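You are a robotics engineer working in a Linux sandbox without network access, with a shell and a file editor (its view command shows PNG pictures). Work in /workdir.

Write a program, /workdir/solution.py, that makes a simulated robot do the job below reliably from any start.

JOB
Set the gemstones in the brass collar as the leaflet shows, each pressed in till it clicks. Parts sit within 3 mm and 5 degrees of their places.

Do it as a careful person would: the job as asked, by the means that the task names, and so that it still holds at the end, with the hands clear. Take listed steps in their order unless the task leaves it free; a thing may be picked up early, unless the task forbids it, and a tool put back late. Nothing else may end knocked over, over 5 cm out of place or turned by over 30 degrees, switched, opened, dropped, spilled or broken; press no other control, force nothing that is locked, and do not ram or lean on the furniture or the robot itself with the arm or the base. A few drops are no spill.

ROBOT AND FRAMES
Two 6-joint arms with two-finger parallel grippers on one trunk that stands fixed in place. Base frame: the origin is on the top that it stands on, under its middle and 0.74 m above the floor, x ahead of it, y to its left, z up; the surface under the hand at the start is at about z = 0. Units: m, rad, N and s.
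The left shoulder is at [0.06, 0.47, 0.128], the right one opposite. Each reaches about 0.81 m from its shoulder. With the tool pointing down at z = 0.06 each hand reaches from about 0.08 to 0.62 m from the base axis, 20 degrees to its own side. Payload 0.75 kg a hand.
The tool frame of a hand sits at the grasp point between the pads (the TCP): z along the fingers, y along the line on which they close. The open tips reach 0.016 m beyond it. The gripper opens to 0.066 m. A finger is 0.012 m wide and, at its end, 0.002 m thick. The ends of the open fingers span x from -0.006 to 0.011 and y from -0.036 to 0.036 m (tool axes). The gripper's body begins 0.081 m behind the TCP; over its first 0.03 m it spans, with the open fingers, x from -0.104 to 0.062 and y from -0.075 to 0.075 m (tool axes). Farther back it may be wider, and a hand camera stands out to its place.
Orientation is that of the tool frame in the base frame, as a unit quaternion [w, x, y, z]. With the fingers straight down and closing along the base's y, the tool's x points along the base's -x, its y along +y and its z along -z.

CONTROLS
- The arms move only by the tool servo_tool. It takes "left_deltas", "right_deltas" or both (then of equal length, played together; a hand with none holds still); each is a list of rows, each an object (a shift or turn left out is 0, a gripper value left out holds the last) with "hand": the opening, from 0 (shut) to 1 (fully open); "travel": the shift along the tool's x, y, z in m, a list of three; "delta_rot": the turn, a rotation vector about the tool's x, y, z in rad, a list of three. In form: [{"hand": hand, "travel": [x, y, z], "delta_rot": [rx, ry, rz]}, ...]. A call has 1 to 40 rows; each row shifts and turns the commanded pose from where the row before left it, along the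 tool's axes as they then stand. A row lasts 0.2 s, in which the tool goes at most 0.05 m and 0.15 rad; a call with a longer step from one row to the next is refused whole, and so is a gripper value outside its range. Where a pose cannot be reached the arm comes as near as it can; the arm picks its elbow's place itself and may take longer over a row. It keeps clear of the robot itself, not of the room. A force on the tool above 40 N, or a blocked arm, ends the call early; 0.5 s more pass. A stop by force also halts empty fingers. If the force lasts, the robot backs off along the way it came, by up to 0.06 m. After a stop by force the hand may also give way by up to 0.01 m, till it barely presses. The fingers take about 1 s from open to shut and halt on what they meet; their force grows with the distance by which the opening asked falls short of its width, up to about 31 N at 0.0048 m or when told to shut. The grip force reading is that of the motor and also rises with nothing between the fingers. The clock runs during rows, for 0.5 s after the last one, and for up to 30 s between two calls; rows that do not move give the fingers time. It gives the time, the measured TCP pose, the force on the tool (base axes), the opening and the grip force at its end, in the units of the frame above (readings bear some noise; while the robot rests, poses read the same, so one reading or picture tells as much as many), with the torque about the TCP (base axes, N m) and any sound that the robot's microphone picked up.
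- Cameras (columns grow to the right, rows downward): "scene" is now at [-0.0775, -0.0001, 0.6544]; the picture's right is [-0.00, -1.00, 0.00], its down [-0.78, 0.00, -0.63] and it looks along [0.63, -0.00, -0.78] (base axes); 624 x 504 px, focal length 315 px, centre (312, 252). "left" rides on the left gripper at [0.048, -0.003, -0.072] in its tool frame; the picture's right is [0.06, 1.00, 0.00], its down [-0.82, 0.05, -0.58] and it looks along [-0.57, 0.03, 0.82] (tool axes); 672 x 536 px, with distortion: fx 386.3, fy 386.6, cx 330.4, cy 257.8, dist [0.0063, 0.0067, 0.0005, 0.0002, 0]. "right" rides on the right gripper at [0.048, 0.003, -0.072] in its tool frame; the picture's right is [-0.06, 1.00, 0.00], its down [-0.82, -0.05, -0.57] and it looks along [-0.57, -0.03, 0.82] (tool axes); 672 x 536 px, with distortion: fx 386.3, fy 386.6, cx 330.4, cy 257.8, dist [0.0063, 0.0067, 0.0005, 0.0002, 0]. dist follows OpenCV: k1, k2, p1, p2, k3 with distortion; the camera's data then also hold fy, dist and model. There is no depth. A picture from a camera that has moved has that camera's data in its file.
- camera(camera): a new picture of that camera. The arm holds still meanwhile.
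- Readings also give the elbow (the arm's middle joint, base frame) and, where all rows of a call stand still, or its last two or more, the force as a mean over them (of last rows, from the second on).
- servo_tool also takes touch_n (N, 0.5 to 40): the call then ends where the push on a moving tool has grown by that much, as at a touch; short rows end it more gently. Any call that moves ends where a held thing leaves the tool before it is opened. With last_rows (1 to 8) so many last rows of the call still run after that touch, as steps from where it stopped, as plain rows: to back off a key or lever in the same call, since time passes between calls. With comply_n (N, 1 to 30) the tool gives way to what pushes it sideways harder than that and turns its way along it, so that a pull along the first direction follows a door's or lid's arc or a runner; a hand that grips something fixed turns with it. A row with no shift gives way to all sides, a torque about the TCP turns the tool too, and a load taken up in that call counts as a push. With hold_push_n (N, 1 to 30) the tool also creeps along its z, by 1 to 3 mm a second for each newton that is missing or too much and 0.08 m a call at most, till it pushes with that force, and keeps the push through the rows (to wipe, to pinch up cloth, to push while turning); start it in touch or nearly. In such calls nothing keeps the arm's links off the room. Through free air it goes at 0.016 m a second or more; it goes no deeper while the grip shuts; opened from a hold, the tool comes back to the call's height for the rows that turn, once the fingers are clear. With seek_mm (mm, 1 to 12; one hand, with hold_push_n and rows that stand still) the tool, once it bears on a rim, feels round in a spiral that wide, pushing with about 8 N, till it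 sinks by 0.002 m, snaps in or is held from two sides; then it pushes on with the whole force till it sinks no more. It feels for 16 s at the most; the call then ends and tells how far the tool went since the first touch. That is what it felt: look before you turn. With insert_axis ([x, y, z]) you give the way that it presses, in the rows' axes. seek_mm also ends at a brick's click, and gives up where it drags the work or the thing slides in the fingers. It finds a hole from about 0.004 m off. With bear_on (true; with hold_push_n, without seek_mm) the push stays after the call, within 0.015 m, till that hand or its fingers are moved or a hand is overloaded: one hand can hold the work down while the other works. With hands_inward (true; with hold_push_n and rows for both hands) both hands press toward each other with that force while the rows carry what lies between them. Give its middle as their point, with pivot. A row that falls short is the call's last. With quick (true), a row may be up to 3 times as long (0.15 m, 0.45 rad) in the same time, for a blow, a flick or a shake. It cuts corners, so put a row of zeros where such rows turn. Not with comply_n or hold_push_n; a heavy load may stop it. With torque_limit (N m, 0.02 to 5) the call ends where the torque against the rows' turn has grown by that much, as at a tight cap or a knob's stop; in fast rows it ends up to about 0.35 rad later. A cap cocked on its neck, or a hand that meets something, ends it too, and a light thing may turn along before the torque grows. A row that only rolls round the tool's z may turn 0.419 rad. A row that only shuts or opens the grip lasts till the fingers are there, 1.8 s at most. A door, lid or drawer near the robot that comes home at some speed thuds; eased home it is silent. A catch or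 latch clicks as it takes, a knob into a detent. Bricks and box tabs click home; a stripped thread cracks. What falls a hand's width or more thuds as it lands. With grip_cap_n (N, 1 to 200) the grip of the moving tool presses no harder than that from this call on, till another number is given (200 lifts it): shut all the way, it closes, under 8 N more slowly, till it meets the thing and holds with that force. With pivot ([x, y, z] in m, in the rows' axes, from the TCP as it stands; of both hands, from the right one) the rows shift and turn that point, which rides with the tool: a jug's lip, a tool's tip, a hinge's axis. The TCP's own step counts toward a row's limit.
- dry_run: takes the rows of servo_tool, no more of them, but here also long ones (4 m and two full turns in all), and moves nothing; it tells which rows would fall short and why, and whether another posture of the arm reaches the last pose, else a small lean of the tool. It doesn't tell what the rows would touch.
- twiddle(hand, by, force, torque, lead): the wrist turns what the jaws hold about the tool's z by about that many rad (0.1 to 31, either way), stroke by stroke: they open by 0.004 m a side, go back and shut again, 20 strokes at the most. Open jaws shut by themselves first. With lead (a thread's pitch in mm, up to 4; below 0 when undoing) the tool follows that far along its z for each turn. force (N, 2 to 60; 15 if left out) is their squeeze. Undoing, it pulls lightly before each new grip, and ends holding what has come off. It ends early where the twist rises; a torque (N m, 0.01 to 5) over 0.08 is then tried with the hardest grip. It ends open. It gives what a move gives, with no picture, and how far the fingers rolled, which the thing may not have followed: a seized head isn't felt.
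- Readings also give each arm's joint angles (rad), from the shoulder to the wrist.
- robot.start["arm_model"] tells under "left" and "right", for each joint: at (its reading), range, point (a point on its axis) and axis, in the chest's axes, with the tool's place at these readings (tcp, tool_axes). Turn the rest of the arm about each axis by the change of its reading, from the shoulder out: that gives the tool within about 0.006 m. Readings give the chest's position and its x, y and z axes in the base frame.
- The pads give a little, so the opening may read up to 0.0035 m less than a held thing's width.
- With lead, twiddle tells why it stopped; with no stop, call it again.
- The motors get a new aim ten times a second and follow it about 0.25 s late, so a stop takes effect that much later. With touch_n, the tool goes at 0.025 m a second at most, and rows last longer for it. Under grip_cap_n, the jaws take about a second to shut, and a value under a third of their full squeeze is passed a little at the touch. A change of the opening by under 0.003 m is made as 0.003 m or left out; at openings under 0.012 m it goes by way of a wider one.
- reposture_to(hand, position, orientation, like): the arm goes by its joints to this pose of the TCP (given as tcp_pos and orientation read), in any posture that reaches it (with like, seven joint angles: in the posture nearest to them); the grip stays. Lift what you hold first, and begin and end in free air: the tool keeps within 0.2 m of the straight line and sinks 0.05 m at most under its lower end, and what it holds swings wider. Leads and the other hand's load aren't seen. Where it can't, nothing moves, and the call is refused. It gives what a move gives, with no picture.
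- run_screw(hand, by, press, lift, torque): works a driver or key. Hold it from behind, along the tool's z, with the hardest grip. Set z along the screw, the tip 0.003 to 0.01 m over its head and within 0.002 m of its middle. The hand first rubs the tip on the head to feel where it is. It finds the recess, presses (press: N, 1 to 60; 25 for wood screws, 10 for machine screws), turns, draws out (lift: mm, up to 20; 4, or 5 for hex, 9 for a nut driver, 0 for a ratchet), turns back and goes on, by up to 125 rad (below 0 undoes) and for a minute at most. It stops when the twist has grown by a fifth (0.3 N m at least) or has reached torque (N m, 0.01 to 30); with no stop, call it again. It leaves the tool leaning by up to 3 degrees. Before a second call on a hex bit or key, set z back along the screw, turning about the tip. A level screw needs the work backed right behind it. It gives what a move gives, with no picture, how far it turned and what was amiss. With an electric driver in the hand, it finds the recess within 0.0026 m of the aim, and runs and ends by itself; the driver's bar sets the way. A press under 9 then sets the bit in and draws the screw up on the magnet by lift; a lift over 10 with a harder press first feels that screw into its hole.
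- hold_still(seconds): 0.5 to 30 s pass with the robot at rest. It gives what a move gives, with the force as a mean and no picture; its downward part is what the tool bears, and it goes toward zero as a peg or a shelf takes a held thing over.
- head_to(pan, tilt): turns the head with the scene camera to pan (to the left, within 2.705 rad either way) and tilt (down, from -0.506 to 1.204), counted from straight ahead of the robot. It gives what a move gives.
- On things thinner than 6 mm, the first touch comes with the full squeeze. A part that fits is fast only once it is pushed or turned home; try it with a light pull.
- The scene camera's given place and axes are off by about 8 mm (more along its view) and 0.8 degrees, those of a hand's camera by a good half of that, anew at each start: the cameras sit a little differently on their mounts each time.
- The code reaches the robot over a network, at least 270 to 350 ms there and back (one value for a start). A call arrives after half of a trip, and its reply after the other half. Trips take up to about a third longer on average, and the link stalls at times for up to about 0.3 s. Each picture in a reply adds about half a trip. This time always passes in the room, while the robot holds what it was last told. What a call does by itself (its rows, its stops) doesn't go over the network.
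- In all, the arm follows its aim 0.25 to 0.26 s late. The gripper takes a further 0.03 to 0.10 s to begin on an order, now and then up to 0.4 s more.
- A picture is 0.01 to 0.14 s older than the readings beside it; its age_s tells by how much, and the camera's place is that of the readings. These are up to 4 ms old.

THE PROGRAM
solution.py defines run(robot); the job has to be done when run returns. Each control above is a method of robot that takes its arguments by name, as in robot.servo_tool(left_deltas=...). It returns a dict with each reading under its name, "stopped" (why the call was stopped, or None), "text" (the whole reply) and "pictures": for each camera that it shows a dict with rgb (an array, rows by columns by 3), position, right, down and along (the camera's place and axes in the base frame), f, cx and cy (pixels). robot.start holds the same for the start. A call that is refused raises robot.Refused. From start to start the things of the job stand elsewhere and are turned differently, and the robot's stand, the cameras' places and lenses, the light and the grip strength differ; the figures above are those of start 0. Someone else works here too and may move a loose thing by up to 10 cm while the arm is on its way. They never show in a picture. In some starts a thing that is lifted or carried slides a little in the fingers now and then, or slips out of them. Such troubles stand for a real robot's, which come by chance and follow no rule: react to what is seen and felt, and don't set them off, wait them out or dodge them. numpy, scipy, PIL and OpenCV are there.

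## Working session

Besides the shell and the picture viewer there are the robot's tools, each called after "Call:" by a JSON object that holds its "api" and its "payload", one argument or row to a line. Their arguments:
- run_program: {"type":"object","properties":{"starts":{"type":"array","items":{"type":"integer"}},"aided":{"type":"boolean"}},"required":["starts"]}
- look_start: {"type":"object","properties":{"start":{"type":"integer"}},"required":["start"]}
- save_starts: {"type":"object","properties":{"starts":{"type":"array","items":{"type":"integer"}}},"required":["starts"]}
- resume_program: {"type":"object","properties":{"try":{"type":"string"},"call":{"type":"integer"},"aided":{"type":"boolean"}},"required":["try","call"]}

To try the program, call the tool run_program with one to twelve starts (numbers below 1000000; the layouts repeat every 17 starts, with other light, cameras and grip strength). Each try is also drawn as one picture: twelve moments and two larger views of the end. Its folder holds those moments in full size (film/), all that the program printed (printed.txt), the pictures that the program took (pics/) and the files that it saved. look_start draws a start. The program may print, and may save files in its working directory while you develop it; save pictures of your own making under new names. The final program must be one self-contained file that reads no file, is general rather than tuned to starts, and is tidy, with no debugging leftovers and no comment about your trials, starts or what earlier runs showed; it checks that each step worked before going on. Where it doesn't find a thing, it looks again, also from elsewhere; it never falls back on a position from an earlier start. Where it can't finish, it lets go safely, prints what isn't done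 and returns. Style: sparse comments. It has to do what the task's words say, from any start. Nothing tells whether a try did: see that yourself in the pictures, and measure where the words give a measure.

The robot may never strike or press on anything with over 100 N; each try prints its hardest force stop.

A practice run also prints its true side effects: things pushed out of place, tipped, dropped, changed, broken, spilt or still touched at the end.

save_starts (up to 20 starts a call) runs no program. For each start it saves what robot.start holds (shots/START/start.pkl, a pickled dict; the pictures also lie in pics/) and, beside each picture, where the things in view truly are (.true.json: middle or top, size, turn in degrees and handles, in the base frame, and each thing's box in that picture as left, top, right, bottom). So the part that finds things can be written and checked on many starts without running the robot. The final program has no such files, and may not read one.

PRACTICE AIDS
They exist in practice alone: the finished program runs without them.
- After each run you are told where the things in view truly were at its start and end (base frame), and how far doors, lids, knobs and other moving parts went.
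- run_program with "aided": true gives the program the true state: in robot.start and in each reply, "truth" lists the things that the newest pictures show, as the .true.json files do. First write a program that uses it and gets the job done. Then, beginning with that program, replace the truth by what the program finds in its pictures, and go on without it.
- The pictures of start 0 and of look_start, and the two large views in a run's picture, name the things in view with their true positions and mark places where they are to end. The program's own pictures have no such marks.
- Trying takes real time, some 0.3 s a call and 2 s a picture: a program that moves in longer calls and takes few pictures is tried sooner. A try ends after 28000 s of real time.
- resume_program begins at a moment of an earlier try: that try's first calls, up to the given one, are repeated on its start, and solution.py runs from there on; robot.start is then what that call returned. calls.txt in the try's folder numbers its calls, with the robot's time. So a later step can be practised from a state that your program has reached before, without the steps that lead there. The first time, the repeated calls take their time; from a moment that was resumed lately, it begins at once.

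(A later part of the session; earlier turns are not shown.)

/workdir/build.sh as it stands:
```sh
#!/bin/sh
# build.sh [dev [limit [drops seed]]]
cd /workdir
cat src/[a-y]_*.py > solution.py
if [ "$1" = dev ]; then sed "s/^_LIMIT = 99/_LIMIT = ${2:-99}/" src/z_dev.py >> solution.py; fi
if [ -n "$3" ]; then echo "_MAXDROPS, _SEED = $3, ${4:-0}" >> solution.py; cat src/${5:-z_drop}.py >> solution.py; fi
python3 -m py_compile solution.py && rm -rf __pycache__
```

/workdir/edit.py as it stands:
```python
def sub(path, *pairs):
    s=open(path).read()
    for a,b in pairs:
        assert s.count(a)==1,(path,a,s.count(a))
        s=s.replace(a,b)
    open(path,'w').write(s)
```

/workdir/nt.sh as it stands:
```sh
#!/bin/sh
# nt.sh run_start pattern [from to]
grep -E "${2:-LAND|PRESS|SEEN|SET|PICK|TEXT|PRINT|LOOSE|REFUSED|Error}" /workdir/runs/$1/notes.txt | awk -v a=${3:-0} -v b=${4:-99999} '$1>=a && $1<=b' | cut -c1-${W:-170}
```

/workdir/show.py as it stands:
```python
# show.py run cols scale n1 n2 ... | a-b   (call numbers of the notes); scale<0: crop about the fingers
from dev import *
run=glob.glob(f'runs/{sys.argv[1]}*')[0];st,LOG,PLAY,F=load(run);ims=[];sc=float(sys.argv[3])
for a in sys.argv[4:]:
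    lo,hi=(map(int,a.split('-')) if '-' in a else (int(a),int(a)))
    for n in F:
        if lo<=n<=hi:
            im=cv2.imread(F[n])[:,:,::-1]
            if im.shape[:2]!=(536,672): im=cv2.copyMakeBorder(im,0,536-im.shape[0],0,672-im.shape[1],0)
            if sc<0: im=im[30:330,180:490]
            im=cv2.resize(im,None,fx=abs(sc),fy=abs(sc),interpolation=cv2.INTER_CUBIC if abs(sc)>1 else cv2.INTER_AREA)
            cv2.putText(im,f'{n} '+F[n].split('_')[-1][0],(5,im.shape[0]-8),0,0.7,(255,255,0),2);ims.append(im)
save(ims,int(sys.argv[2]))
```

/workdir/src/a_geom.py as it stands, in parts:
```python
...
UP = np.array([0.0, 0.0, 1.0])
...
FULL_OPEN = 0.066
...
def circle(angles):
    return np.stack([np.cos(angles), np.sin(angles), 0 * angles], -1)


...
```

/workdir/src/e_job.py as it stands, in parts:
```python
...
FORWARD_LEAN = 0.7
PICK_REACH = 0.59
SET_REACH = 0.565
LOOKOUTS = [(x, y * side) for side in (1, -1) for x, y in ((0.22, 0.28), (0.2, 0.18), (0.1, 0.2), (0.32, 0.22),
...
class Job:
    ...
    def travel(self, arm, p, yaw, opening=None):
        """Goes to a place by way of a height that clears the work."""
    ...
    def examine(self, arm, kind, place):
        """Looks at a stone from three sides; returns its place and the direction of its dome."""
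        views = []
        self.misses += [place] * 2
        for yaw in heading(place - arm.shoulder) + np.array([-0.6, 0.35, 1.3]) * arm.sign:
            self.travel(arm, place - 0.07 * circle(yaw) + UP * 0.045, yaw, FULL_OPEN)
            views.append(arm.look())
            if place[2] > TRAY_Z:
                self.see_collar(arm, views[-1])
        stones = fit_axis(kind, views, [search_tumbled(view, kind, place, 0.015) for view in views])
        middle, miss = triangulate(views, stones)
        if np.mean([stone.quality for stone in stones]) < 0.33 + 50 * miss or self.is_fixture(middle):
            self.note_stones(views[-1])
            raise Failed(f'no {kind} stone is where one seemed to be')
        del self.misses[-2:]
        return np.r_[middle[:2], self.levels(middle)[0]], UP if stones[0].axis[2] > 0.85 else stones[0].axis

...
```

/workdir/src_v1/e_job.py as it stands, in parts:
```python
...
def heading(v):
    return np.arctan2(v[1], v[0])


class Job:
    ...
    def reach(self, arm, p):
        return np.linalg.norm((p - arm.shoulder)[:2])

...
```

```bash
cd /workdir && W=200 ./nt.sh 022_start29 'PRINT|TEXT|TRIANG|EXAMINED|SET |FORCED|PICK ' 700 1480
```

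```text
 721    TEXT None ['heard: snap']
 723 SET 3 white None seat [300.65, -56.55, 22.31]
 723 PICK right white [212.81, -218.41, 5.0]
 726 PRINT a white stone is no longer where it was seen
 726 PICK right white [156.89, -224.95, 5.0]
 741 FORCED at [252.72, -43.38, 59.99]
 741 PRINT forced drop
 756 TRIANG [292.68, -283.96, 12.89] miss 0.58 quality [0.82, 0.79, 0.85] truth ([0.284, -0.286, 0.012], 0)
 756 EXAMINED white [291.88, -283.47, 5.0] [292.68, -283.96, 5.0] tilt 0.0 az 0.0 truth ([0.284, -0.286, 0.012], 0)
 756 PICK right white [292.68, -283.96, 5.0]
 786    TEXT None ['heard: snap']
 788 SET 1 white None seat [348.7, -64.95, 22.25]
 797 TRIANG [236.67, -290.84, 12.35] miss 0.89 quality [0.85, 0.8, 0.83] truth ([0.228, -0.292, 0.012], 0)
 797 EXAMINED white [235.66, -289.25, 5.0] [236.67, -290.84, 5.0] tilt 0.0 az 0.0 truth ([0.228, -0.292, 0.012], 0)
 797 PICK right white [236.67, -290.84, 5.0]
 812 FORCED at [264.04, -47.67, 60.78]
 812 PRINT forced drop
 820    TEXT None ["right hand out of reach, approached as far as the arm can: row 18 (row 18: the arm would meet the robot's body; short by 0.005 m and 0.0 rad)"]
 821 PRINT the arm was stopped on its way
 833 TRIANG [172.18, -258.54, 11.58] miss 0.64 quality [0.8, 0.74, 0.81] truth ([0.164, -0.259, 0.012], 0)
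 833 EXAMINED white [171.08, -256.24, 5.0] [172.18, -258.54, 5.0] tilt 0.0 az 0.0 truth ([0.164, -0.259, 0.012], 0)
 833 PICK right white [172.18, -258.54, 5.0]
 866    TEXT None ['heard: snap']
 868 SET 5 white None seat [266.6, -18.77, 22.19]
 883 TRIANG [236.79, -109.65, 8.87] miss 0.68 quality [0.72, 0.79, 0.72] truth ([0.228, -0.111, 0.007], 180)
 883 EXAMINED white [235.61, -111.28, 5.0] [236.79, -109.65, 5.0] tilt 176.56 az -110.66 truth ([0.228, -0.111, 0.007], 180)
 883 PICK right white [236.79, -109.65, 5.0]
 897 FORCED at [345.24, -14.35, 62.43]
 897 PRINT forced drop
 914 TRIANG [243.48, -46.44, 27.37] miss 0.69 quality [0.88, 0.83, 0.83] truth ([0.236, -0.048, 0.025], 168)
 914 EXAMINED white [239.52, -41.55, 18.0] [243.48, -46.44, 18.0] tilt 166.63 az -49.85 truth ([0.236, -0.048, 0.025], 168)
 914 PICK left white [243.48, -46.44, 18.0]
 942 TRIANG [343.94, 36.39, 31.33] miss 0.16 quality [0.88, 0.87, 0.79] truth ([0.336, 0.035, 0.029], 167)
 942 EXAMINED white [343.31, 35.03, 22.23] [343.94, 36.39, 22.24] tilt 167.36 az -128.94 truth ([0.336, 0.035, 0.029], 167)
 942 PICK left white [343.94, 36.39, 22.24]
 968 TRIANG [343.97, 40.48, 31.48] miss 0.17 quality [0.87, 0.85, 0.69] truth ([0.337, 0.038, 0.03], 90)
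 968 EXAMINED white [344.25, 36.5, 22.19] [343.97, 40.48, 22.19] tilt 88.63 az -99.21 truth ([0.337, 0.038, 0.03], 90)
 968 PICK left white [343.97, 40.48, 22.19]
 994 TRIANG [341.9, 44.71, 29.71] miss 0.08 quality [0.94, 0.83, 0.7] truth ([0.335, 0.043, 0.029], 0)
 994 EXAMINED white [343.68, 37.12, 22.16] [341.9, 44.71, 22.17] tilt 0.0 az 0.0 truth ([0.335, 0.043, 0.029], 0)
 994 PICK left white [341.9, 44.71, 22.17]
1024    TEXT None ['heard: snap']
1026 SET 11 white None seat [344.45, 87.39, 22.23]
1030    TEXT None ["right hand out of reach, approached as far as the arm can: row 11 (row 11: the arm would meet the robot's body; short by 0.005 m and 0.035 rad)"]
1031 PRINT the arm was stopped on its way
1036    TEXT None ["right hand out of reach, approached as far as the arm can: row 6 (row 6: the arm would meet the robot's body; short by 0.013 m and 0.0 rad)"]
1037 PRINT the arm was stopped on its way
1093 TRIANG [148.97, -100.42, 6.37] miss 0.19 quality [0.66, 0.5, 0.44] truth ([0.141, -0.101, 0.007], 0)
1093 EXAMINED white [148.84, -101.48, 5.0] [148.97, -100.42, 5.0] tilt 0.0 az 0.0 truth ([0.141, -0.101, 0.007], 0)
1093 PICK left white [148.97, -100.42, 5.0]
1107 FORCED at [171.39, -78.22, 65.16]
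1107 PRINT forced drop
1117    TEXT None ["right hand out of reach, approached as far as the arm can: row 18 (row 18: the arm would meet the robot's body; short by 0.008 m and 0.0 rad)"]
1118 PRINT the arm was stopped on its way
1123    TEXT None ["right hand out of reach, approached as far as the arm can: row 6 (row 6: the arm would meet the robot's body; short by 0.011 m and 0.0 rad)"]
1124 PRINT the arm was stopped on its way
1180 TRIANG [280.83, 84.44, 28.9] miss 16.12 quality [0.06, 0.03, 0.14] truth []
1180 PRINT no white stone is where one seemed to be
1191 TRIANG [334.16, -89.88, 26.66] miss 11.19 quality [0.44, 0.31, 0.22] truth []
1191 PRINT no white stone is where one seemed to be
1200 TRIANG [346.72, -65.47, 29.01] miss 0.4 quality [0.64, 0.58, 0.79] truth ([0.34, -0.067, 0.028], 0)
1200 PRINT no white stone is where one seemed to be
1209 TRIANG [194.97, -138.98, 8.49] miss 0.23 quality [0.44, 0.42, 0.56] truth ([0.186, -0.139, 0.008], 90)
1209 EXAMINED white [195.0, -138.38, 5.0] [194.97, -138.98, 5.0] tilt 95.27 az 138.34 truth ([0.186, -0.139, 0.008], 90)
1209 PICK right white [194.97, -138.98, 5.0]
1237 TRIANG [348.71, -22.08, 29.73] miss 0.19 quality [0.91, 0.82, 0.76] truth ([0.342, -0.023, 0.029], 0)
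1237 EXAMINED white [344.97, -13.78, 22.15] [348.71, -22.08, 22.13] tilt 0.0 az 0.0 truth ([0.342, -0.023, 0.029], 0)
1237 PICK left white [348.71, -22.08, 22.13]
1259    TEXT None ['heard: snap']
1262 SET 7 white None seat [265.16, 38.9, 22.18]
1328 TRIANG [265.05, 39.6, 28.87] miss 0.36 quality [0.64, 0.75, 0.6] truth ([0.258, 0.039, 0.028], 0)
1328 PRINT no white stone is where one seemed to be
1337 TRIANG [255.56, -34.15, 37.1] miss 14.74 quality [0.03, 0.06, 0.01] truth []
1337 PRINT no white stone is where one seemed to be
1346 TRIANG [221.59, 22.09, 33.14] miss 11.35 quality [0.33, 0.18, 0.18] truth []
1346 PRINT no white stone is where one seemed to be
1355 TRIANG [346.91, 87.39, 29.03] miss 0.4 quality [0.6, 0.7, 0.59] truth ([0.34, 0.087, 0.028], 0)
1355 PRINT no white stone is where one seemed to be
1366 TRIANG [308.34, -90.55, 24.26] miss 1.7 quality [0.3, 0.26, 0.27] truth []
1366 PRINT no white stone is where one seemed to be
1377 TRIANG [347.0, 87.12, 28.67] miss 0.26 quality [0.81, 0.75, 0.73] truth ([0.34, 0.087, 0.028], 0)
1377 PRINT no white stone is where one seemed to be
1386 TRIANG [352.63, 135.78, 11.77] miss 9.08 quality [0.31, 0.32, 0.29] truth []
1386 PRINT no white stone is where one seemed to be
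1395 TRIANG [333.61, 122.2, 20.28] miss 11.27 quality [0.26, 0.22, 0.46] truth []
1395 PRINT no white stone is where one seemed to be
1404 TRIANG [245.25, -9.5, 43.09] miss 10.05 quality [0.16, 0.73, 0.29] truth ([0.258, -0.017, 0.028], 0)
1404 PRINT no white stone is where one seemed to be
1413 TRIANG [299.04, -56.18, 28.72] miss 0.22 quality [0.77, 0.69, 0.76] truth ([0.292, -0.057, 0.028], 0)
1413 PRINT no white stone is where one seemed to be
1424 TRIANG [402.16, -14.29, 24.21] miss 6.78 quality [0.17, 0.22, 0.18] truth []
1424 PRINT no white stone is where one seemed to be
1435 TRIANG [289.99, 69.69, 40.89] miss 12.66 quality [0.0, 0.01, 0.07] truth []
1435 PRINT no white stone is where one seemed to be
1444 TRIANG [264.8, -16.92, 28.61] miss 0.1 quality [0.74, 0.75, 0.66] truth ([0.258, -0.017, 0.028], 0)
1444 PRINT no white stone is where one seemed to be
1448    TEXT None ["right hand out of reach, approached as far as the arm can: row 11 (row 11: the arm would meet the robot's body; short by 0.005 m and 0.035 rad)"]
1449 PRINT the arm was stopped on its way
1458 TRIANG [326.62, -98.39, 30.81] miss 4.96 quality [0.45, 0.27, 0.28] truth []
1458 PRINT no white stone is where one seemed to be
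1469 TRIANG [347.23, 87.22, 28.94] miss 0.32 quality [0.77, 0.76, 0.67] truth ([0.34, 0.087, 0.028], 0)
1469 PRINT no white stone is where one seemed to be
1478 TRIANG [327.17, 135.62, 13.16] miss 7.15 quality [0.26, 0.2, 0.35] truth []
1478 PRINT no white stone is where one seemed to be
1478 PRINT no loose white stone was found
1478 PRINT not done: 1 white still to be set
```

```bash
cd /workdir && W=260 ./nt.sh 022_start29 'LOOSE' 690 1480 | awk 'NR%2==1'
```

```text
 726 LOOSE w(157,-225)0.90 w(292,-283)0.90 w(236,-289)0.90 w(180,-296)0.90
 747 LOOSE w(292,-283)0.90 w(236,-289)0.90 w(180,-296)0.90 w(149,-101)0.47 w(352,89)0.38 w(333,73)0.35
 818 LOOSE w(180,-296)0.90 w(352,89)0.38 w(284,-67)0.31 w(150,-101)0.48 w(334,72)0.37
 871 LOOSE w(180,-296)0.80 w(150,-101)0.48 w(235,-111)0.46 w(352,89)0.38 w(334,72)0.37 w(284,-67)0.31 w(309,-82)0.26 w(293,-91)0.26
 900 LOOSE w(180,-296)0.80 w(150,-101)0.48 w(352,89)0.38 w(345,-94)0.38 w(334,72)0.37 w(305,-78)0.35 w(284,-67)0.31 w(333,-85)0.28 w(231,3)0.28 w(293,-91)0.26 w(240,-42)0.85 w(282,81)0.36
1034 LOOSE w(150,-101)0.48 w(352,89)0.38 w(345,-94)0.38 w(334,72)0.37 w(282,81)0.36 w(305,-78)0.35 w(284,-67)0.31 w(333,-85)0.28 w(231,3)0.28 w(293,-91)0.26 w(180,-295)0.82
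1043 LOOSE w(150,-101)0.48 w(352,89)0.38 w(334,72)0.37 w(282,81)0.36 w(305,-78)0.35 w(284,-67)0.31 w(333,-85)0.28 w(293,-91)0.26 w(344,-92)0.43 w(230,11)0.31 w(181,-298)0.93
1049 LOOSE w(150,-101)0.48 w(352,89)0.38 w(334,72)0.37 w(282,81)0.36 w(305,-78)0.35 w(284,-67)0.31 w(293,-91)0.26 w(344,-92)0.43 w(230,11)0.31 w(181,-298)0.93 w(336,-81)0.28 w(278,-17)0.27
1055 LOOSE w(352,89)0.38 w(305,-78)0.35 w(293,-91)0.26 w(344,-92)0.43 w(230,11)0.31 w(181,-298)0.93 w(336,-81)0.28 w(278,-17)0.27 w(245,-20)0.34 w(296,55)0.26 w(283,-65)0.33 w(329,110)0.35 w(282,81)0.36 w(149,-101)0.50 w(334,72)0.37
1063 LOOSE w(352,89)0.38 w(305,-78)0.35 w(293,-91)0.26 w(344,-92)0.43 w(230,11)0.31 w(181,-298)0.93 w(278,-17)0.27 w(245,-20)0.34 w(296,55)0.26 w(283,-65)0.33 w(329,110)0.35 w(282,81)0.36 w(334,72)0.37 w(337,-76)0.42 w(398,-21)0.31 w(149,-101)0.50
1069 LOOSE w(352,89)0.38 w(305,-78)0.35 w(293,-91)0.26 w(344,-92)0.43 w(230,11)0.31 w(181,-298)0.93 w(278,-17)0.27 w(245,-20)0.34 w(296,55)0.26 w(283,-65)0.33 w(329,110)0.35 w(282,81)0.36 w(334,72)0.37 w(337,-76)0.42 w(398,-21)0.31 w(149,-101)0.50
1075 LOOSE w(352,89)0.38 w(305,-78)0.35 w(293,-91)0.26 w(344,-92)0.43 w(230,11)0.31 w(181,-298)0.93 w(278,-17)0.27 w(245,-20)0.34 w(296,55)0.26 w(283,-65)0.33 w(329,110)0.35 w(282,81)0.36 w(334,72)0.37 w(337,-76)0.42 w(398,-21)0.31 w(149,-101)0.50
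1081 LOOSE w(352,89)0.38 w(305,-78)0.35 w(293,-91)0.26 w(344,-92)0.43 w(230,11)0.31 w(181,-298)0.93 w(278,-17)0.27 w(245,-20)0.34 w(296,55)0.26 w(283,-65)0.33 w(329,110)0.35 w(282,81)0.36 w(334,72)0.37 w(337,-76)0.42 w(398,-21)0.31 w(149,-101)0.50
1112 LOOSE w(344,-92)0.43 w(337,-76)0.42 w(352,89)0.38 w(334,72)0.37 w(282,81)0.36 w(305,-78)0.35 w(329,110)0.35 w(245,-20)0.34 w(283,-65)0.33 w(181,-298)0.93 w(398,-21)0.31 w(278,-17)0.27 w(296,55)0.26 w(293,-91)0.26 w(259,-43)0.33 w(194,-139)0.36 w(229,18)0.
1121 LOOSE w(281,81)0.47 w(344,-92)0.43 w(337,-76)0.42 w(229,18)0.39 w(350,76)0.38 w(352,89)0.38 w(334,72)0.37 w(194,-139)0.36 w(305,-78)0.35 w(329,110)0.35 w(245,-20)0.34 w(283,-65)0.33 w(259,-43)0.33 w(398,-21)0.31 w(278,-17)0.27 w(296,55)0.26 w(293,-91)0.26
1130 LOOSE w(281,81)0.47 w(350,76)0.38 w(352,89)0.38 w(334,72)0.37 w(194,-139)0.36 w(305,-78)0.35 w(329,110)0.35 w(245,-20)0.34 w(283,-65)0.33 w(259,-43)0.33 w(398,-21)0.31 w(278,-17)0.27 w(296,55)0.26 w(293,-91)0.26 w(337,-76)0.42 w(344,-93)0.44 w(229,18)0.39
1136 LOOSE w(281,81)0.47 w(350,76)0.38 w(352,89)0.38 w(334,72)0.37 w(329,110)0.35 w(245,-20)0.34 w(283,-65)0.33 w(259,-43)0.33 w(398,-21)0.31 w(296,55)0.26 w(293,-91)0.26 w(344,-93)0.44 w(229,18)0.39 w(180,-298)0.88 w(194,-139)0.36 w(337,-76)0.42 w(307,-81)0.3
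1142 LOOSE w(281,81)0.47 w(350,76)0.38 w(352,89)0.38 w(334,72)0.37 w(329,110)0.35 w(245,-20)0.34 w(283,-65)0.33 w(398,-21)0.31 w(293,-91)0.26 w(344,-93)0.44 w(229,18)0.39 w(180,-298)0.88 w(337,-76)0.42 w(279,-20)0.29 w(296,55)0.30 w(307,-81)0.37 w(258,-43)0.39
1150 LOOSE w(281,81)0.47 w(350,76)0.38 w(352,89)0.38 w(334,72)0.37 w(329,110)0.35 w(245,-20)0.34 w(283,-65)0.33 w(293,-91)0.26 w(344,-93)0.44 w(229,18)0.39 w(180,-298)0.88 w(279,-20)0.29 w(307,-81)0.37 w(258,-43)0.39 w(277,30)0.40 w(195,-138)0.40 w(337,-76)0.4
1156 LOOSE w(281,81)0.47 w(350,76)0.38 w(352,89)0.38 w(334,72)0.37 w(329,110)0.35 w(245,-20)0.34 w(283,-65)0.33 w(293,-91)0.26 w(344,-93)0.44 w(229,18)0.39 w(180,-298)0.88 w(279,-20)0.29 w(307,-81)0.37 w(258,-43)0.39 w(277,30)0.40 w(195,-138)0.40 w(337,-76)0.4
1162 LOOSE w(281,81)0.47 w(350,76)0.38 w(352,89)0.38 w(334,72)0.37 w(329,110)0.35 w(245,-20)0.34 w(283,-65)0.33 w(293,-91)0.26 w(344,-93)0.44 w(180,-298)0.88 w(279,-20)0.29 w(307,-81)0.37 w(258,-43)0.39 w(277,30)0.40 w(195,-138)0.40 w(337,-76)0.42 w(398,-22)0.
1168 LOOSE w(281,81)0.47 w(350,76)0.38 w(352,89)0.38 w(334,72)0.37 w(329,110)0.35 w(245,-20)0.34 w(283,-65)0.33 w(293,-91)0.26 w(344,-93)0.44 w(180,-298)0.88 w(279,-20)0.29 w(307,-81)0.37 w(258,-43)0.39 w(277,30)0.40 w(195,-138)0.40 w(337,-76)0.42 w(398,-22)0.
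1180 LOOSE w(344,-93)0.44 w(337,-76)0.42 w(195,-138)0.40 w(277,30)0.40 w(258,-43)0.39 w(229,18)0.39 w(350,76)0.38 w(352,89)0.38 w(307,-81)0.37 w(334,72)0.37 w(329,110)0.35 w(245,-20)0.34 w(283,-65)0.33 w(398,-22)0.33 w(296,55)0.30 w(279,-20)0.29 w(180,-298)0.8
1200 LOOSE w(195,-138)0.40 w(277,30)0.40 w(258,-43)0.39 w(229,18)0.39 w(350,76)0.38 w(352,89)0.38 w(307,-81)0.37 w(334,72)0.37 w(329,110)0.35 w(245,-20)0.34 w(283,-65)0.33 w(398,-22)0.33 w(296,55)0.30 w(279,-20)0.29 w(180,-298)0.88 w(293,-91)0.26
1271 LOOSE w(277,30)0.40 w(258,-43)0.39 w(350,76)0.38 w(352,89)0.38 w(334,72)0.37 w(329,110)0.35 w(245,-20)0.34 w(398,-22)0.33 w(296,55)0.30 w(279,-20)0.29 w(180,-298)0.88 w(293,-91)0.26 w(283,-65)0.33 w(307,-81)0.37 w(327,-86)0.29 w(342,-94)0.40 w(229,18)0.39
1277 LOOSE w(258,-43)0.39 w(350,76)0.38 w(352,89)0.38 w(334,72)0.37 w(329,110)0.35 w(398,-22)0.33 w(296,55)0.30 w(279,-20)0.29 w(180,-298)0.88 w(283,-65)0.33 w(327,-86)0.29 w(342,-94)0.40 w(229,18)0.39 w(245,-20)0.34 w(277,30)0.40 w(307,-81)0.37
1283 LOOSE w(258,-43)0.39 w(350,76)0.38 w(352,89)0.38 w(334,72)0.37 w(329,110)0.35 w(398,-22)0.33 w(296,55)0.30 w(180,-298)0.88 w(283,-65)0.33 w(342,-94)0.40 w(229,18)0.39 w(245,-20)0.34 w(277,30)0.40 w(307,-81)0.37 w(327,-86)0.29 w(278,-20)0.32
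1291 LOOSE w(258,-43)0.39 w(350,76)0.38 w(352,89)0.38 w(334,72)0.37 w(329,110)0.35 w(180,-298)0.88 w(283,-65)0.33 w(342,-94)0.40 w(229,18)0.39 w(245,-20)0.34 w(277,30)0.40 w(307,-81)0.37 w(327,-86)0.29 w(278,-20)0.32 w(398,-22)0.33 w(296,57)0.32
1299 LOOSE w(258,-43)0.39 w(350,76)0.38 w(352,89)0.38 w(334,72)0.37 w(329,110)0.35 w(180,-298)0.88 w(283,-65)0.33 w(342,-94)0.40 w(229,18)0.39 w(245,-20)0.34 w(277,30)0.40 w(307,-81)0.37 w(327,-86)0.29 w(278,-20)0.32 w(398,-22)0.33 w(296,57)0.32
1307 LOOSE w(258,-43)0.39 w(350,76)0.38 w(352,89)0.38 w(334,72)0.37 w(329,110)0.35 w(180,-298)0.88 w(283,-65)0.33 w(342,-94)0.40 w(229,18)0.39 w(245,-20)0.34 w(277,30)0.40 w(307,-81)0.37 w(327,-86)0.29 w(278,-20)0.32 w(398,-22)0.33 w(296,57)0.32
1313 LOOSE w(258,-43)0.39 w(350,76)0.38 w(352,89)0.38 w(334,72)0.37 w(329,110)0.35 w(180,-298)0.88 w(283,-65)0.33 w(342,-94)0.40 w(229,18)0.39 w(245,-20)0.34 w(277,30)0.40 w(307,-81)0.37 w(327,-86)0.29 w(278,-20)0.32 w(398,-22)0.33 w(296,57)0.32 w(358,136)0.35
1319 LOOSE w(258,-43)0.39 w(350,76)0.38 w(352,89)0.38 w(334,72)0.37 w(329,110)0.35 w(180,-298)0.88 w(283,-65)0.33 w(342,-94)0.40 w(229,18)0.39 w(245,-20)0.34 w(277,30)0.40 w(307,-81)0.37 w(327,-86)0.29 w(278,-20)0.32 w(398,-22)0.33 w(296,57)0.32 w(358,136)0.35
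1337 LOOSE w(229,18)0.39 w(350,76)0.38 w(352,89)0.38 w(307,-81)0.37 w(334,72)0.37 w(358,136)0.35 w(329,110)0.35 w(245,-20)0.34 w(283,-65)0.33 w(398,-22)0.33 w(296,57)0.32 w(278,-20)0.32 w(180,-298)0.88 w(342,-94)0.40 w(327,-86)0.29
1355 LOOSE w(352,89)0.38 w(307,-81)0.37 w(334,72)0.37 w(358,136)0.35 w(329,110)0.35 w(245,-20)0.34 w(283,-65)0.33 w(398,-22)0.33 w(296,57)0.32 w(278,-20)0.32 w(180,-298)0.88 w(342,-94)0.40 w(327,-86)0.29
1377 LOOSE w(358,136)0.35 w(329,110)0.35 w(245,-20)0.34 w(283,-65)0.33 w(398,-22)0.33 w(296,57)0.32 w(278,-20)0.32 w(180,-298)0.88 w(342,-94)0.40 w(352,89)0.38 w(327,-86)0.29
1395 LOOSE w(245,-20)0.34 w(283,-65)0.33 w(398,-22)0.33 w(296,57)0.32 w(278,-20)0.32 w(180,-298)0.88 w(342,-94)0.40 w(352,89)0.38 w(327,-86)0.29
1413 LOOSE w(398,-22)0.33 w(296,57)0.32 w(278,-20)0.32 w(180,-298)0.88 w(342,-94)0.40 w(352,89)0.38 w(327,-86)0.29
1435 LOOSE w(278,-20)0.32 w(180,-298)0.88 w(342,-94)0.40 w(352,89)0.38 w(327,-86)0.29
1458 LOOSE w(352,89)0.38 w(327,-86)0.29
1478 LOOSE w(327,-86)0.29
```

```bash
cd /workdir && python3 - <<'EOF'
from edit import sub
sub('src/e_job.py',
("""        views = []
        self.misses += [place] * 2
        for yaw in heading(place - arm.shoulder) + np.array([-0.6, 0.35, 1.3]) * arm.sign:
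            self.travel(arm, place - 0.07 * circle(yaw) + UP * 0.045, yaw, FULL_OPEN)
""","""        post = lambda yaw: place - 0.07 * circle(yaw) + UP * 0.045
        yaws = heading(place - arm.shoulder) + np.array([-0.6, 0.35, 1.3, 2.2, -1.5, -2.4]) * arm.sign
        views = []
        self.misses += [place] * 2
        for yaw in sorted(yaws, key=lambda yaw: arm.reach(post(yaw)) < NEAREST)[:3]:
            self.travel(arm, post(yaw), yaw, FULL_OPEN)
"""),
("PICK_REACH = 0.59\n","NEAREST = 0.19\nPICK_REACH = 0.59\n"))
EOF
W=170 ./nt.sh 022_start29 'PRINT|TEXT|TRIANG|EXAMINED|SET |FORCED|PICK|search|see_stone|lower|aim|TRUTH|LEVEL' 290 400; grep -h "meet the robot" runs/0[12]*/notes.txt | cut -c1-200 | head -20; W=200 ./nt.sh 022_start29 ' tip ' 818 822;  W=200 ./nt.sh 022_start29 ' tip ' 1028 1037
```

```text
 294 FORCED at [291.03, 137.53, 62.29]
 294 PRINT forced drop
 309 TRIANG [275.18, 145.94, 11.39] miss 0.51 quality [0.56, 0.59, 0.57] truth []
 309 EXAMINED green [274.23, 146.75, 5.0] [275.18, 145.94, 5.0] tilt 0.0 az 0.0 truth []
 309 PICK left green [275.18, 145.94, 5.0]
 312   search green score 0.91 outline 0.92 off [1.26, -1.48, -3.82]
 312   see_stone True shift [0.99, -1.12, -2.51] at [276.21, 144.75, 2.7]
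 314   search green score 0.88 outline 0.86 off [-0.38, 0.47, 1.51]
 314   see_stone True shift [-0.22, 0.26, 0.93] at [275.98, 145.03, 3.55]
 314 LEVEL 3.55 True 4.96
 316    aim True at [1.37, -0.76, 4.37]
 319    lower False dz 4.05
 319 PRINT the fingers did not close well on a green stone
 329 TRIANG [275.26, 145.75, 10.11] miss 0.54 quality [0.56, 0.53, 0.6] truth []
 329 EXAMINED green [275.95, 145.03, 5.0] [275.26, 145.75, 5.0] tilt 176.93 az 137.51 truth []
 329 PICK left green [275.26, 145.75, 5.0]
 332   search green score 0.92 outline 0.5 off [1.9, 2.65, -8.64]
 332   see_stone True shift [1.24, 1.4, -4.32] at [276.75, 146.81, 15.5]
 334   search green score 0.61 outline 0.5 off [1.41, 2.96, -2.22]
 334   see_stone True shift [0.7, 1.52, 0.02] at [277.45, 148.26, 15.53]
 334 LEVEL 15.53 True 14.53
 335    aim True at [1.11, -1.6, 6.95]
 338    lower False dz 6.92
 338 PRINT the fingers did not close well on a green stone
 348 TRIANG [275.36, 145.54, 10.17] miss 0.55 quality [0.71, 0.57, 0.57] truth []
 348 EXAMINED green [277.34, 148.83, 0.0] [275.36, 145.54, 5.0] tilt 178.71 az -169.11 truth []
 348 PICK left green [275.36, 145.54, 5.0]
 351   search green score 0.92 outline 0.94 off [1.6, -1.55, -7.91]
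 351   see_stone True shift [0.99, -0.78, -5.31] at [276.54, 144.62, 14.56]
 353   search green score 0.88 outline 0.88 off [-0.34, -0.07, 0.45]
 353   see_stone True shift [-0.22, -0.02, 0.34] at [276.33, 144.59, 14.88]
 353 LEVEL 14.88 True 14.51
 355    aim True at [1.6, -2.07, 7.55]
 358    lower False dz 7.44
 358 PRINT the fingers did not close well on a green stone
 368 TRIANG [372.42, 292.26, 13.66] miss 0.41 quality [0.87, 0.82, 0.77] truth []
 368 EXAMINED green [369.39, 294.59, 5.0] [372.42, 292.26, 5.0] tilt 0.0 az 0.0 truth []
 368 PICK left green [372.42, 292.26, 5.0]
 371   search green score 0.91 outline 0.93 off [0.82, -0.73, -0.11]
 371   see_stone True shift [0.8, -0.72, -0.06] at [373.2, 291.56, 4.93]
 373   search green score 0.92 outline 0.96 off [0.35, 0.55, 0.15]
 373   see_stone True shift [0.18, 0.33, 0.18] at [373.4, 291.89, 5.1]
 373 LEVEL 5.1 True 5.0
 376    aim True at [0.61, -0.25, 4.3]
 377    lower True dz 0.16
 378 PICKED [-0.8, -0.02, 20.77]
 382   search green score 0.98 outline 0.88 off [0.08, -0.03, -1.52]
 384   search green score 0.97 outline 0.96 off [0.6, -0.03, -1.25]
 387    aim True at [0.76, -0.69, 5.85]
 388    lower False dz 4.58
 392   search green score 0.97 outline 0.93 off [0.39, -0.07, 1.43]
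 394    aim True at [0.74, -0.95, 5.96]
 395    lower False dz 3.73
 400    TEXT None ['heard: snap']
 820    TEXT None ["right hand out of reach, approached as far as the arm can: row 18 (row 18: the arm would meet the robot's body; short by 0.005 m and 0.0 rad)"]
1030    TEXT None ["right hand out of reach, approached as far as the arm can: row 11 (row 11: the arm would meet the robot's body; short by 0.005 m and 0.035 rad)"]
1036    TEXT None ["right hand out of reach, approached as far as the arm can: row 6 (row 6: the arm would meet the robot's body; short by 0.013 m and 0.0 rad)"]
1117    TEXT None ["right hand out of reach, approached as far as the arm can: row 18 (row 18: the arm would meet the robot's body; short by 0.008 m and 0.0 rad)"]
1123    TEXT None ["right hand out of reach, approached as far as the arm can: row 6 (row 6: the arm would meet the robot's body; short by 0.011 m and 0.0 rad)"]
1448    TEXT None ["right hand out of reach, approached as far as the arm can: row 11 (row 11: the arm would meet the robot's body; short by 0.005 m and 0.035 rad)"]
 821       r tip [180.03, -362.73, 62.24] lag [-1, 7, 2, 0, 0, 0] F [4.6, 7.0, 2.6] w 66.0 0.1
1028       l tip [249.78, 301.35, 118.97] lag [-1, 11, 7, -2, -2, 0] F [0.7, -0.3, 0.0] w 3.6 0.1
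1031       r tip [182.29, -365.55, 63.23] lag [1, 5, 2, 0, 1, 0] F [2.9, 3.5, 3.0] w 66.0 0.1
1033       r tip [219.48, -360.43, 188.53] lag [1, 11, 5, -1, 0, 3] F [0.9, 1.6, -0.8] w 66.0 0.0
1037       r tip [181.52, -366.68, 72.86] lag [0, 9, 1, 0, 0, -2] F [4.0, 5.3, 3.8] w 66.0 0.0
```

```bash
cd /workdir && W=170 ./nt.sh 022_start29 'PRINT|TEXT|TRIANG|EXAMINED|SET |FORCED|PICK|lower|TRUTH|LEVEL' 400 560 | head -70; python3 show.py 022_start29 4 0.6 302 305 308 312 314 332 334 353
```

```text
 400    TEXT None ['heard: snap']
 402 SET 10 green None seat [323.64, 87.72, 22.22]
 411 TRIANG [314.31, 303.55, 13.33] miss 0.36 quality [0.9, 0.85, 0.76] truth []
 411 EXAMINED green [312.77, 305.82, 5.0] [314.31, 303.55, 5.0] tilt 0.0 az 0.0 truth []
 411 PICK left green [314.31, 303.55, 5.0]
 416 LEVEL 4.54 True 4.98
 419    lower True dz -0.31
 420 PICKED [0.93, 0.0, 20.1]
 426    lower False dz 2.28
 440 TRIANG [331.1, 3.18, 29.67] miss 0.34 quality [0.72, 0.76, 0.83] truth []
 440 EXAMINED green [331.77, 1.37, 22.12] [331.1, 3.18, 22.14] tilt 0.0 az 0.0 truth []
 440 PICK right green [331.1, 3.18, 22.14]
 445 LEVEL 22.13 True 22.14
 449    lower True dz -1.26
 450 PICKED [1.87, -0.01, 19.15]
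 458    lower False dz 2.95
 465    lower False dz 3.62
 469    TEXT None ['heard: snap']
 471 SET 2 green None seat [322.36, -63.26, 22.24]
 534 TRIANG [275.52, 146.6, 11.43] miss 0.66 quality [0.55, 0.53, 0.61] truth []
 534 EXAMINED green [276.25, 144.56, 0.0] [275.52, 146.6, 5.0] tilt 0.0 az 0.0 truth []
 534 PICK left green [275.52, 146.6, 5.0]
 539 LEVEL 4.45 True 4.99
 543    lower True dz -2.22
 549    lower True dz -0.38
 550 PICKED [-0.4, -0.01, 20.23]
 555 FORCED at [329.31, 9.01, 60.93]
 555 PRINT forced drop
 558 TRUTH green gemstone [0.315, 0.087, 0.028] tilt 0
 558 TRUTH green gemstone [0.295, 0.046, 0.029] tilt 180
 558 TRUTH green gemstone [0.315, -0.065, 0.028] tilt 0
```

View /workdir/tmp/a.png

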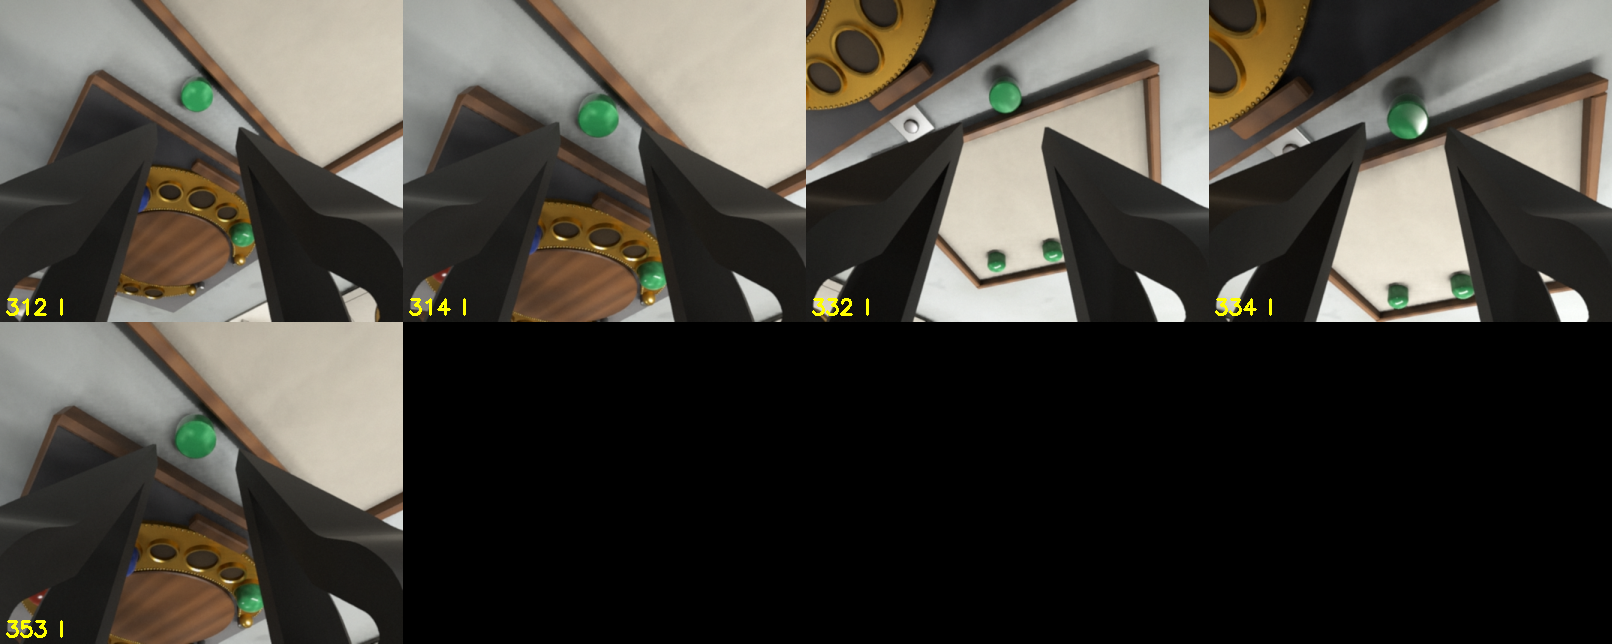

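```bash
cd /workdir && ./build.sh dev 99 13 5
```

```text
(no output)
```

Call:
{"api": "run_program", "payload": {
  "starts": [29,0,14,23],
  "aided": true
}}

```text
start 29: the program ran to its end; ended at 3834 s after 1748 calls; force stops 0; side effects: none; picture: runs/023_start29/film.png
truly, at the start (base frame, m): red gemstone middle [0.3, 0.251, 0.014], turned -99.0 degrees; white gemstone middle [0.15, -0.227, 0.012], turned -72.0 degrees; white gemstone middle [0.173, -0.299, 0.012], turned -72.0 degrees; blue gemstone middle [0.35, 0.188, 0.013], turned -99.0 degrees; blue gemstone middle [0.251, 0.311, 0.013], turned -99.0 degrees; white gemstone middle [0.205, -0.221, 0.012], turned -72.0 degrees; white gemstone middle [0.228, -0.292, 0.012], turned -72.0 degrees; green gemstone middle [0.366, 0.293, 0.012], turned -99.0 degrees; green gemstone middle [0.235, 0.205, 0.012], turned -99.0 degrees; white gemstone middle [0.261, -0.215, 0.012], turned -72.0 degrees; white gemstone middle [0.284, -0.286, 0.012], turned -72.0 degrees; green gemstone middle [0.292, 0.195, 0.012], turned -99.0 degrees; green gemstone middle [0.309, 0.305, 0.012], turned -99.0 degrees; brass collar middle [0.313, 0.01, 0.024], turned -90.0 degrees; large stone tray middle [0.3, 0.251, 0.006], turned -99.0 degrees; small stone tray middle [0.219, -0.264, 0.006], turned -72.0 degrees
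truly, at the end (base frame, m): red gemstone middle [0.252, 0.01, 0.03], turned -146.0 degrees; white gemstone middle [0.258, -0.018, 0.028], turned -30.0 degrees; white gemstone middle [0.291, 0.078, 0.028], turned -154.0 degrees; blue gemstone middle [0.271, 0.061, 0.029], turned -178.0 degrees; blue gemstone middle [0.272, -0.041, 0.029], turned -32.0 degrees; white gemstone middle [0.34, -0.066, 0.028], turned 52.0 degrees; white gemstone middle [0.311, -0.11, 0.007], turned -19.0 degrees; green gemstone middle [0.362, 0.079, 0.028], turned 82.0 degrees; green gemstone middle [0.314, 0.086, 0.028], turned 154.0 degrees; white gemstone middle [0.292, -0.057, 0.028], turned 44.0 degrees; white gemstone middle [0.258, 0.038, 0.028], turned -42.0 degrees; green gemstone middle [0.363, -0.058, 0.028], turned 67.0 degrees; green gemstone middle [0.315, -0.066, 0.028], turned -51.0 degrees; small stone tray middle [0.219, -0.264, 0.006], turned -72.0 degrees; large stone tray middle [0.301, 0.251, 0.006], turned -99.0 degrees; brass collar middle [0.313, 0.01, 0.024], turned -90.0 degrees
80 forced drop
147 forced drop
218 forced drop
236 a green stone is no longer where it was seen
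302 forced drop
322 a green stone is no longer where it was seen
384 forced drop
408 the fingers did not close well on a green stone
429 the fingers did not close well on a green stone
444 a green stone is no longer where it was seen
505 a place is out of reach
703 forced drop
771 forced drop
786 no white stone is where one seemed to be
937 forced drop
1004 forced drop
1038 the fingers did not close well on a white stone
1067 the fingers did not close well on a white stone
1096 the fingers did not close well on a white stone
1230 no white stone is where one seemed to be
1241 no white stone is where one seemed to be
1250 no white stone is where one seemed to be
1271 the fingers did not close well on a white stone
1339 no white stone is where one seemed to be
1350 no white stone is where one seemed to be
1359 no white stone is where one seemed to be
1368 no white stone is where one seemed to be
1379 no white stone is where one seemed to be
1388 no white stone is where one seemed to be
1397 no white stone is where one seemed to be
1408 no white stone is where one seemed to be
1419 no white stone is where one seemed to be
1428 no white stone is where one seemed to be
1458 the fingers did not close well on a white stone
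1526 no white stone is where one seemed to be
1537 no white stone is where one seemed to be
1548 no white stone is where one seemed to be
1559 no white stone is where one seemed to be
1568 no white stone is where one seemed to be
1579 no white stone is where one seemed to be
1590 no white stone is where one seemed to be
1618 the fingers did not close well on a white stone
1688 no white stone is where one seemed to be
1699 no white stone is where one seemed to be
1708 no white stone is where one seemed to be
1717 no white stone is where one seemed to be
1726 no white stone is where one seemed to be
1737 no white stone is where one seemed to be
1746 no white stone is where one seemed to be
1746 a white stone could not be set
1746 not done: 1 white still to be set
calls 1748 set 12

start 0: the program ran to its end; ended at 3888 s after 1697 calls; force stops 0; side effects: none; picture: runs/023_start0/film.png
truly, at the start (base frame, m): red gemstone middle [0.241, 0.261, 0.014], turned -76.0 degrees; white gemstone middle [0.249, -0.304, 0.012], turned -78.0 degrees; white gemstone middle [0.265, -0.377, 0.012], turned -78.0 degrees; blue gemstone middle [0.311, 0.222, 0.013], turned -76.0 degrees; blue gemstone middle [0.172, 0.297, 0.013], turned -76.0 degrees; white gemstone middle [0.305, -0.303, 0.012], turned -78.0 degrees; white gemstone middle [0.321, -0.376, 0.012], turned -78.0 degrees; green gemstone middle [0.284, 0.326, 0.012], turned -76.0 degrees; green gemstone middle [0.198, 0.194, 0.012], turned -76.0 degrees; white gemstone middle [0.361, -0.302, 0.012], turned -78.0 degrees; white gemstone middle [0.377, -0.375, 0.012], turned -78.0 degrees; green gemstone middle [0.255, 0.207, 0.012], turned -76.0 degrees; green gemstone middle [0.227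, 0.315, 0.012], turned -76.0 degrees; brass collar middle [0.313, -0.04, 0.024], turned -90.0 degrees; large stone tray middle [0.241, 0.261, 0.006], turned -76.0 degrees; leaflet middle [0.535, 0.206, 0.133], turned -90.0 degrees
truly, at the end (base frame, m): red gemstone middle [0.253, -0.039, 0.03], turned -114.0 degrees; white gemstone middle [0.292, -0.107, 0.028], turned 28.0 degrees; white gemstone middle [0.259, -0.011, 0.028], turned -32.0 degrees; blue gemstone middle [0.273, 0.011, 0.029], turned 176.0 degrees; blue gemstone middle [0.272, -0.09, 0.029], turned -54.0 degrees; white gemstone middle [0.341, 0.036, 0.028], turned -49.0 degrees; white gemstone middle [0.258, -0.068, 0.028], turned 13.0 degrees; green gemstone middle [0.363, -0.109, 0.028], turned 37.0 degrees; green gemstone middle [0.364, 0.028, 0.028], turned -146.0 degrees; white gemstone middle [0.339, -0.117, 0.028], turned 75.0 degrees; green gemstone middle [0.317, 0.036, 0.028], turned 111.0 degrees; green gemstone middle [0.315, -0.116, 0.028], turned 32.0 degrees; large stone tray middle [0.24, 0.263, 0.006], turned -76.0 degrees; small stone tray middle [0.314, -0.328, 0.006], turned -61.0 degrees; brass collar middle [0.314, -0.04, 0.024], turned -91.0 degrees; leaflet middle [0.549, 0.209, 0.133], turned -89.0 degrees
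87 forced drop
155 forced drop
320 forced drop
390 forced drop
486 forced drop
582 the fingers did not close well on a green stone
603 the fingers did not close well on a green stone
624 the fingers did not close well on a green stone
703 forced drop
763 forced drop
911 forced drop
938 the fingers did not close well on a white stone
958 the fingers did not close well on a white stone
978 the fingers did not close well on a white stone
1040 the fingers did not close well on a white stone
1061 the fingers did not close well on a white stone
1082 the fingers did not close well on a white stone
1154 the fingers did not close well on a white stone
1227 the fingers did not close well on a white stone
1287 no white stone is where one seemed to be
1296 no white stone is where one seemed to be
1305 no white stone is where one seemed to be
1328 the fingers did not close well on a white stone
1360 the fingers did not close well on a white stone
1381 the fingers did not close well on a white stone
1402 the fingers did not close well on a white stone
1446 forced drop
1461 no white stone is where one seemed to be
1471 no white stone is where one seemed to be
1627 no white stone is where one seemed to be
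1633 the arm was stopped on its way
1644 no white stone is where one seemed to be
1655 no white stone is where one seemed to be
1666 no white stone is where one seemed to be
1677 no white stone is where one seemed to be
1686 no white stone is where one seemed to be
1695 no white stone is where one seemed to be
1695 no loose white stone was found
1695 not done: 1 white still to be set
calls 1697 set 12

start 14: the program ran to its end; ended at 3695 s after 1752 calls; force stops 0; side effects: jc stone10 on the floor; picture: runs/023_start14/film.png
truly, at the start (base frame, m): red gemstone middle [0.264, 0.316, 0.014], turned -128.0 degrees; white gemstone middle [0.184, -0.228, 0.012], turned -91.0 degrees; white gemstone middle [0.182, -0.303, 0.012], turned -91.0 degrees; blue gemstone middle [0.277, 0.237, 0.013], turned -128.0 degrees; blue gemstone middle [0.251, 0.392, 0.013], turned -128.0 degrees; white gemstone middle [0.239, -0.241, 0.012], turned -91.0 degrees; white gemstone middle [0.237, -0.316, 0.012], turned -91.0 degrees; green gemstone middle [0.342, 0.321, 0.012], turned -128.0 degrees; green gemstone middle [0.185, 0.308, 0.012], turned -128.0 degrees; green gemstone middle [0.23, 0.271, 0.012], turned -128.0 degrees; green gemstone middle [0.298, 0.359, 0.012], turned -128.0 degrees; brass collar middle [0.263, 0.01, 0.024], turned -90.0 degrees; leaflet middle [0.56, 0.299, 0.133], turned -89.0 degrees; large stone tray middle [0.264, 0.316, 0.006], turned -128.0 degrees; leaflet middle [0.561, -0.215, 0.133], turned 90.0 degrees; small stone tray middle [0.238, -0.286, 0.006], turned -91.0 degrees
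truly, at the end (base frame, m): red gemstone middle [0.203, 0.009, 0.03], turned 180.0 degrees; white gemstone middle [0.208, -0.019, 0.028], turned -47.0 degrees; white gemstone middle [0.208, 0.038, 0.028], turned -82.0 degrees; blue gemstone middle [0.222, 0.06, 0.029], turned -47.0 degrees; blue gemstone middle [0.222, -0.042, 0.029], turned -145.0 degrees; white gemstone middle [0.29, -0.067, 0.028], turned 39.0 degrees; green gemstone middle [0.313, 0.077, 0.028], turned 29.0 degrees; green gemstone middle [0.265, 0.085, 0.028], turned 118.0 degrees; white gemstone middle [0.242, -0.058, 0.028], turned 11.0 degrees; green gemstone middle [0.313, -0.059, 0.028], turned -57.0 degrees; green gemstone middle [0.265, -0.067, 0.028], turned -58.0 degrees; large stone tray middle [0.265, 0.316, 0.006], turned -128.0 degrees; small stone tray middle [0.238, -0.286, 0.006], turned -91.0 degrees; leaflet middle [0.56, 0.299, 0.133], turned -89.0 degrees; brass collar middle [0.263, 0.009, 0.024], turned -90.0 degrees; leaflet middle [0.561, -0.215, 0.133], turned 90.0 degrees
84 forced drop
281 forced drop
341 forced drop
368 the fingers did not close well on a green stone
431 the fingers did not close well on a green stone
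467 the fingers did not close well on a green stone
531 forced drop
556 the fingers did not close well on a green stone
617 the fingers did not close well on a green stone
657 the fingers did not close well on a green stone
718 forced drop
744 the fingers did not close well on a green stone
773 the fingers did not close well on a green stone
792 the fingers did not close well on a green stone
952 the fingers did not close well on a green stone
1028 the fingers did not close well on a green stone
1105 the fingers did not close well on a green stone
1196 forced drop
1335 forced drop
1434 no white stone is where one seemed to be
1497 forced drop
1564 forced drop
1590 no white stone is where one seemed to be
1601 no white stone is where one seemed to be
1739 no white stone is where one seemed to be
1750 no white stone is where one seemed to be
1750 no loose white stone was found
1750 not done: 1 white still to be set
calls 1752 set 12

start 23: the program ran to its end; ended at 3238 s after 1493 calls; force stops 1, the hardest at 44 N; side effects: none; picture: runs/023_start23/film.png
truly, at the start (base frame, m): red gemstone middle [0.119, 0.222, 0.014], turned -90.0 degrees; white gemstone middle [0.218, -0.24, 0.012], turned -112.0 degrees; white gemstone middle [0.19, -0.31, 0.012], turned -112.0 degrees; blue gemstone middle [0.178, 0.168, 0.013], turned -90.0 degrees; blue gemstone middle [0.061, 0.274, 0.013], turned -90.0 degrees; white gemstone middle [0.265, -0.271, 0.012], turned -112.0 degrees; white gemstone middle [0.236, -0.341, 0.012], turned -112.0 degrees; green gemstone middle [0.177, 0.275, 0.012], turned -90.0 degrees; green gemstone middle [0.062, 0.167, 0.012], turned -90.0 degrees; white gemstone middle [0.312, -0.303, 0.012], turned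 -112.0 degrees; white gemstone middle [0.283, -0.372, 0.012], turned -112.0 degrees; green gemstone middle [0.12, 0.166, 0.012], turned -90.0 degrees; green gemstone middle [0.119, 0.277, 0.012], turned -90.0 degrees; brass collar middle [0.213, -0.04, 0.024], turned -90.0 degrees; leaflet middle [0.511, -0.265, 0.133], turned 90.0 degrees; small stone tray middle [0.248, -0.313, 0.006], turned -112.0 degrees
truly, at the end (base frame, m): red gemstone middle [0.153, -0.04, 0.03], turned -104.0 degrees; white gemstone middle [0.239, -0.116, 0.028], turned 32.0 degrees; white gemstone middle [0.193, 0.028, 0.028], turned 50.0 degrees; blue gemstone middle [0.172, 0.011, 0.029], turned 129.0 degrees; blue gemstone middle [0.171, -0.091, 0.029], turned -22.0 degrees; white gemstone middle [0.192, -0.107, 0.028], turned -10.0 degrees; white gemstone middle [0.158, -0.011, 0.028], turned -95.0 degrees; green gemstone middle [0.262, -0.109, 0.028], turned 33.0 degrees; green gemstone middle [0.216, 0.036, 0.028], turned -58.0 degrees; white gemstone middle [0.158, -0.068, 0.028], turned -37.0 degrees; white gemstone middle [0.24, 0.036, 0.028], turned -168.0 degrees; green gemstone middle [0.263, 0.028, 0.028], turned -119.0 degrees; green gemstone middle [0.215, -0.116, 0.028], turned -6.0 degrees; small stone tray middle [0.249, -0.311, 0.006], turned -113.0 degrees; large stone tray middle [0.119, 0.223, 0.006], turned -90.0 degrees; brass collar middle [0.213, -0.04, 0.024], turned -90.0 degrees
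82 forced drop
168 the fingers did not close well on a blue stone
329 forced drop
424 forced drop
582 forced drop
711 a green stone did not click
801 forced drop
904 forced drop
964 forced drop
1114 forced drop
1183 forced drop
1331 forced drop
1408 no white stone is where one seemed to be
1417 no white stone is where one seemed to be
1426 no white stone is where one seemed to be
1435 no white stone is where one seemed to be
calls 1493 set 13
```

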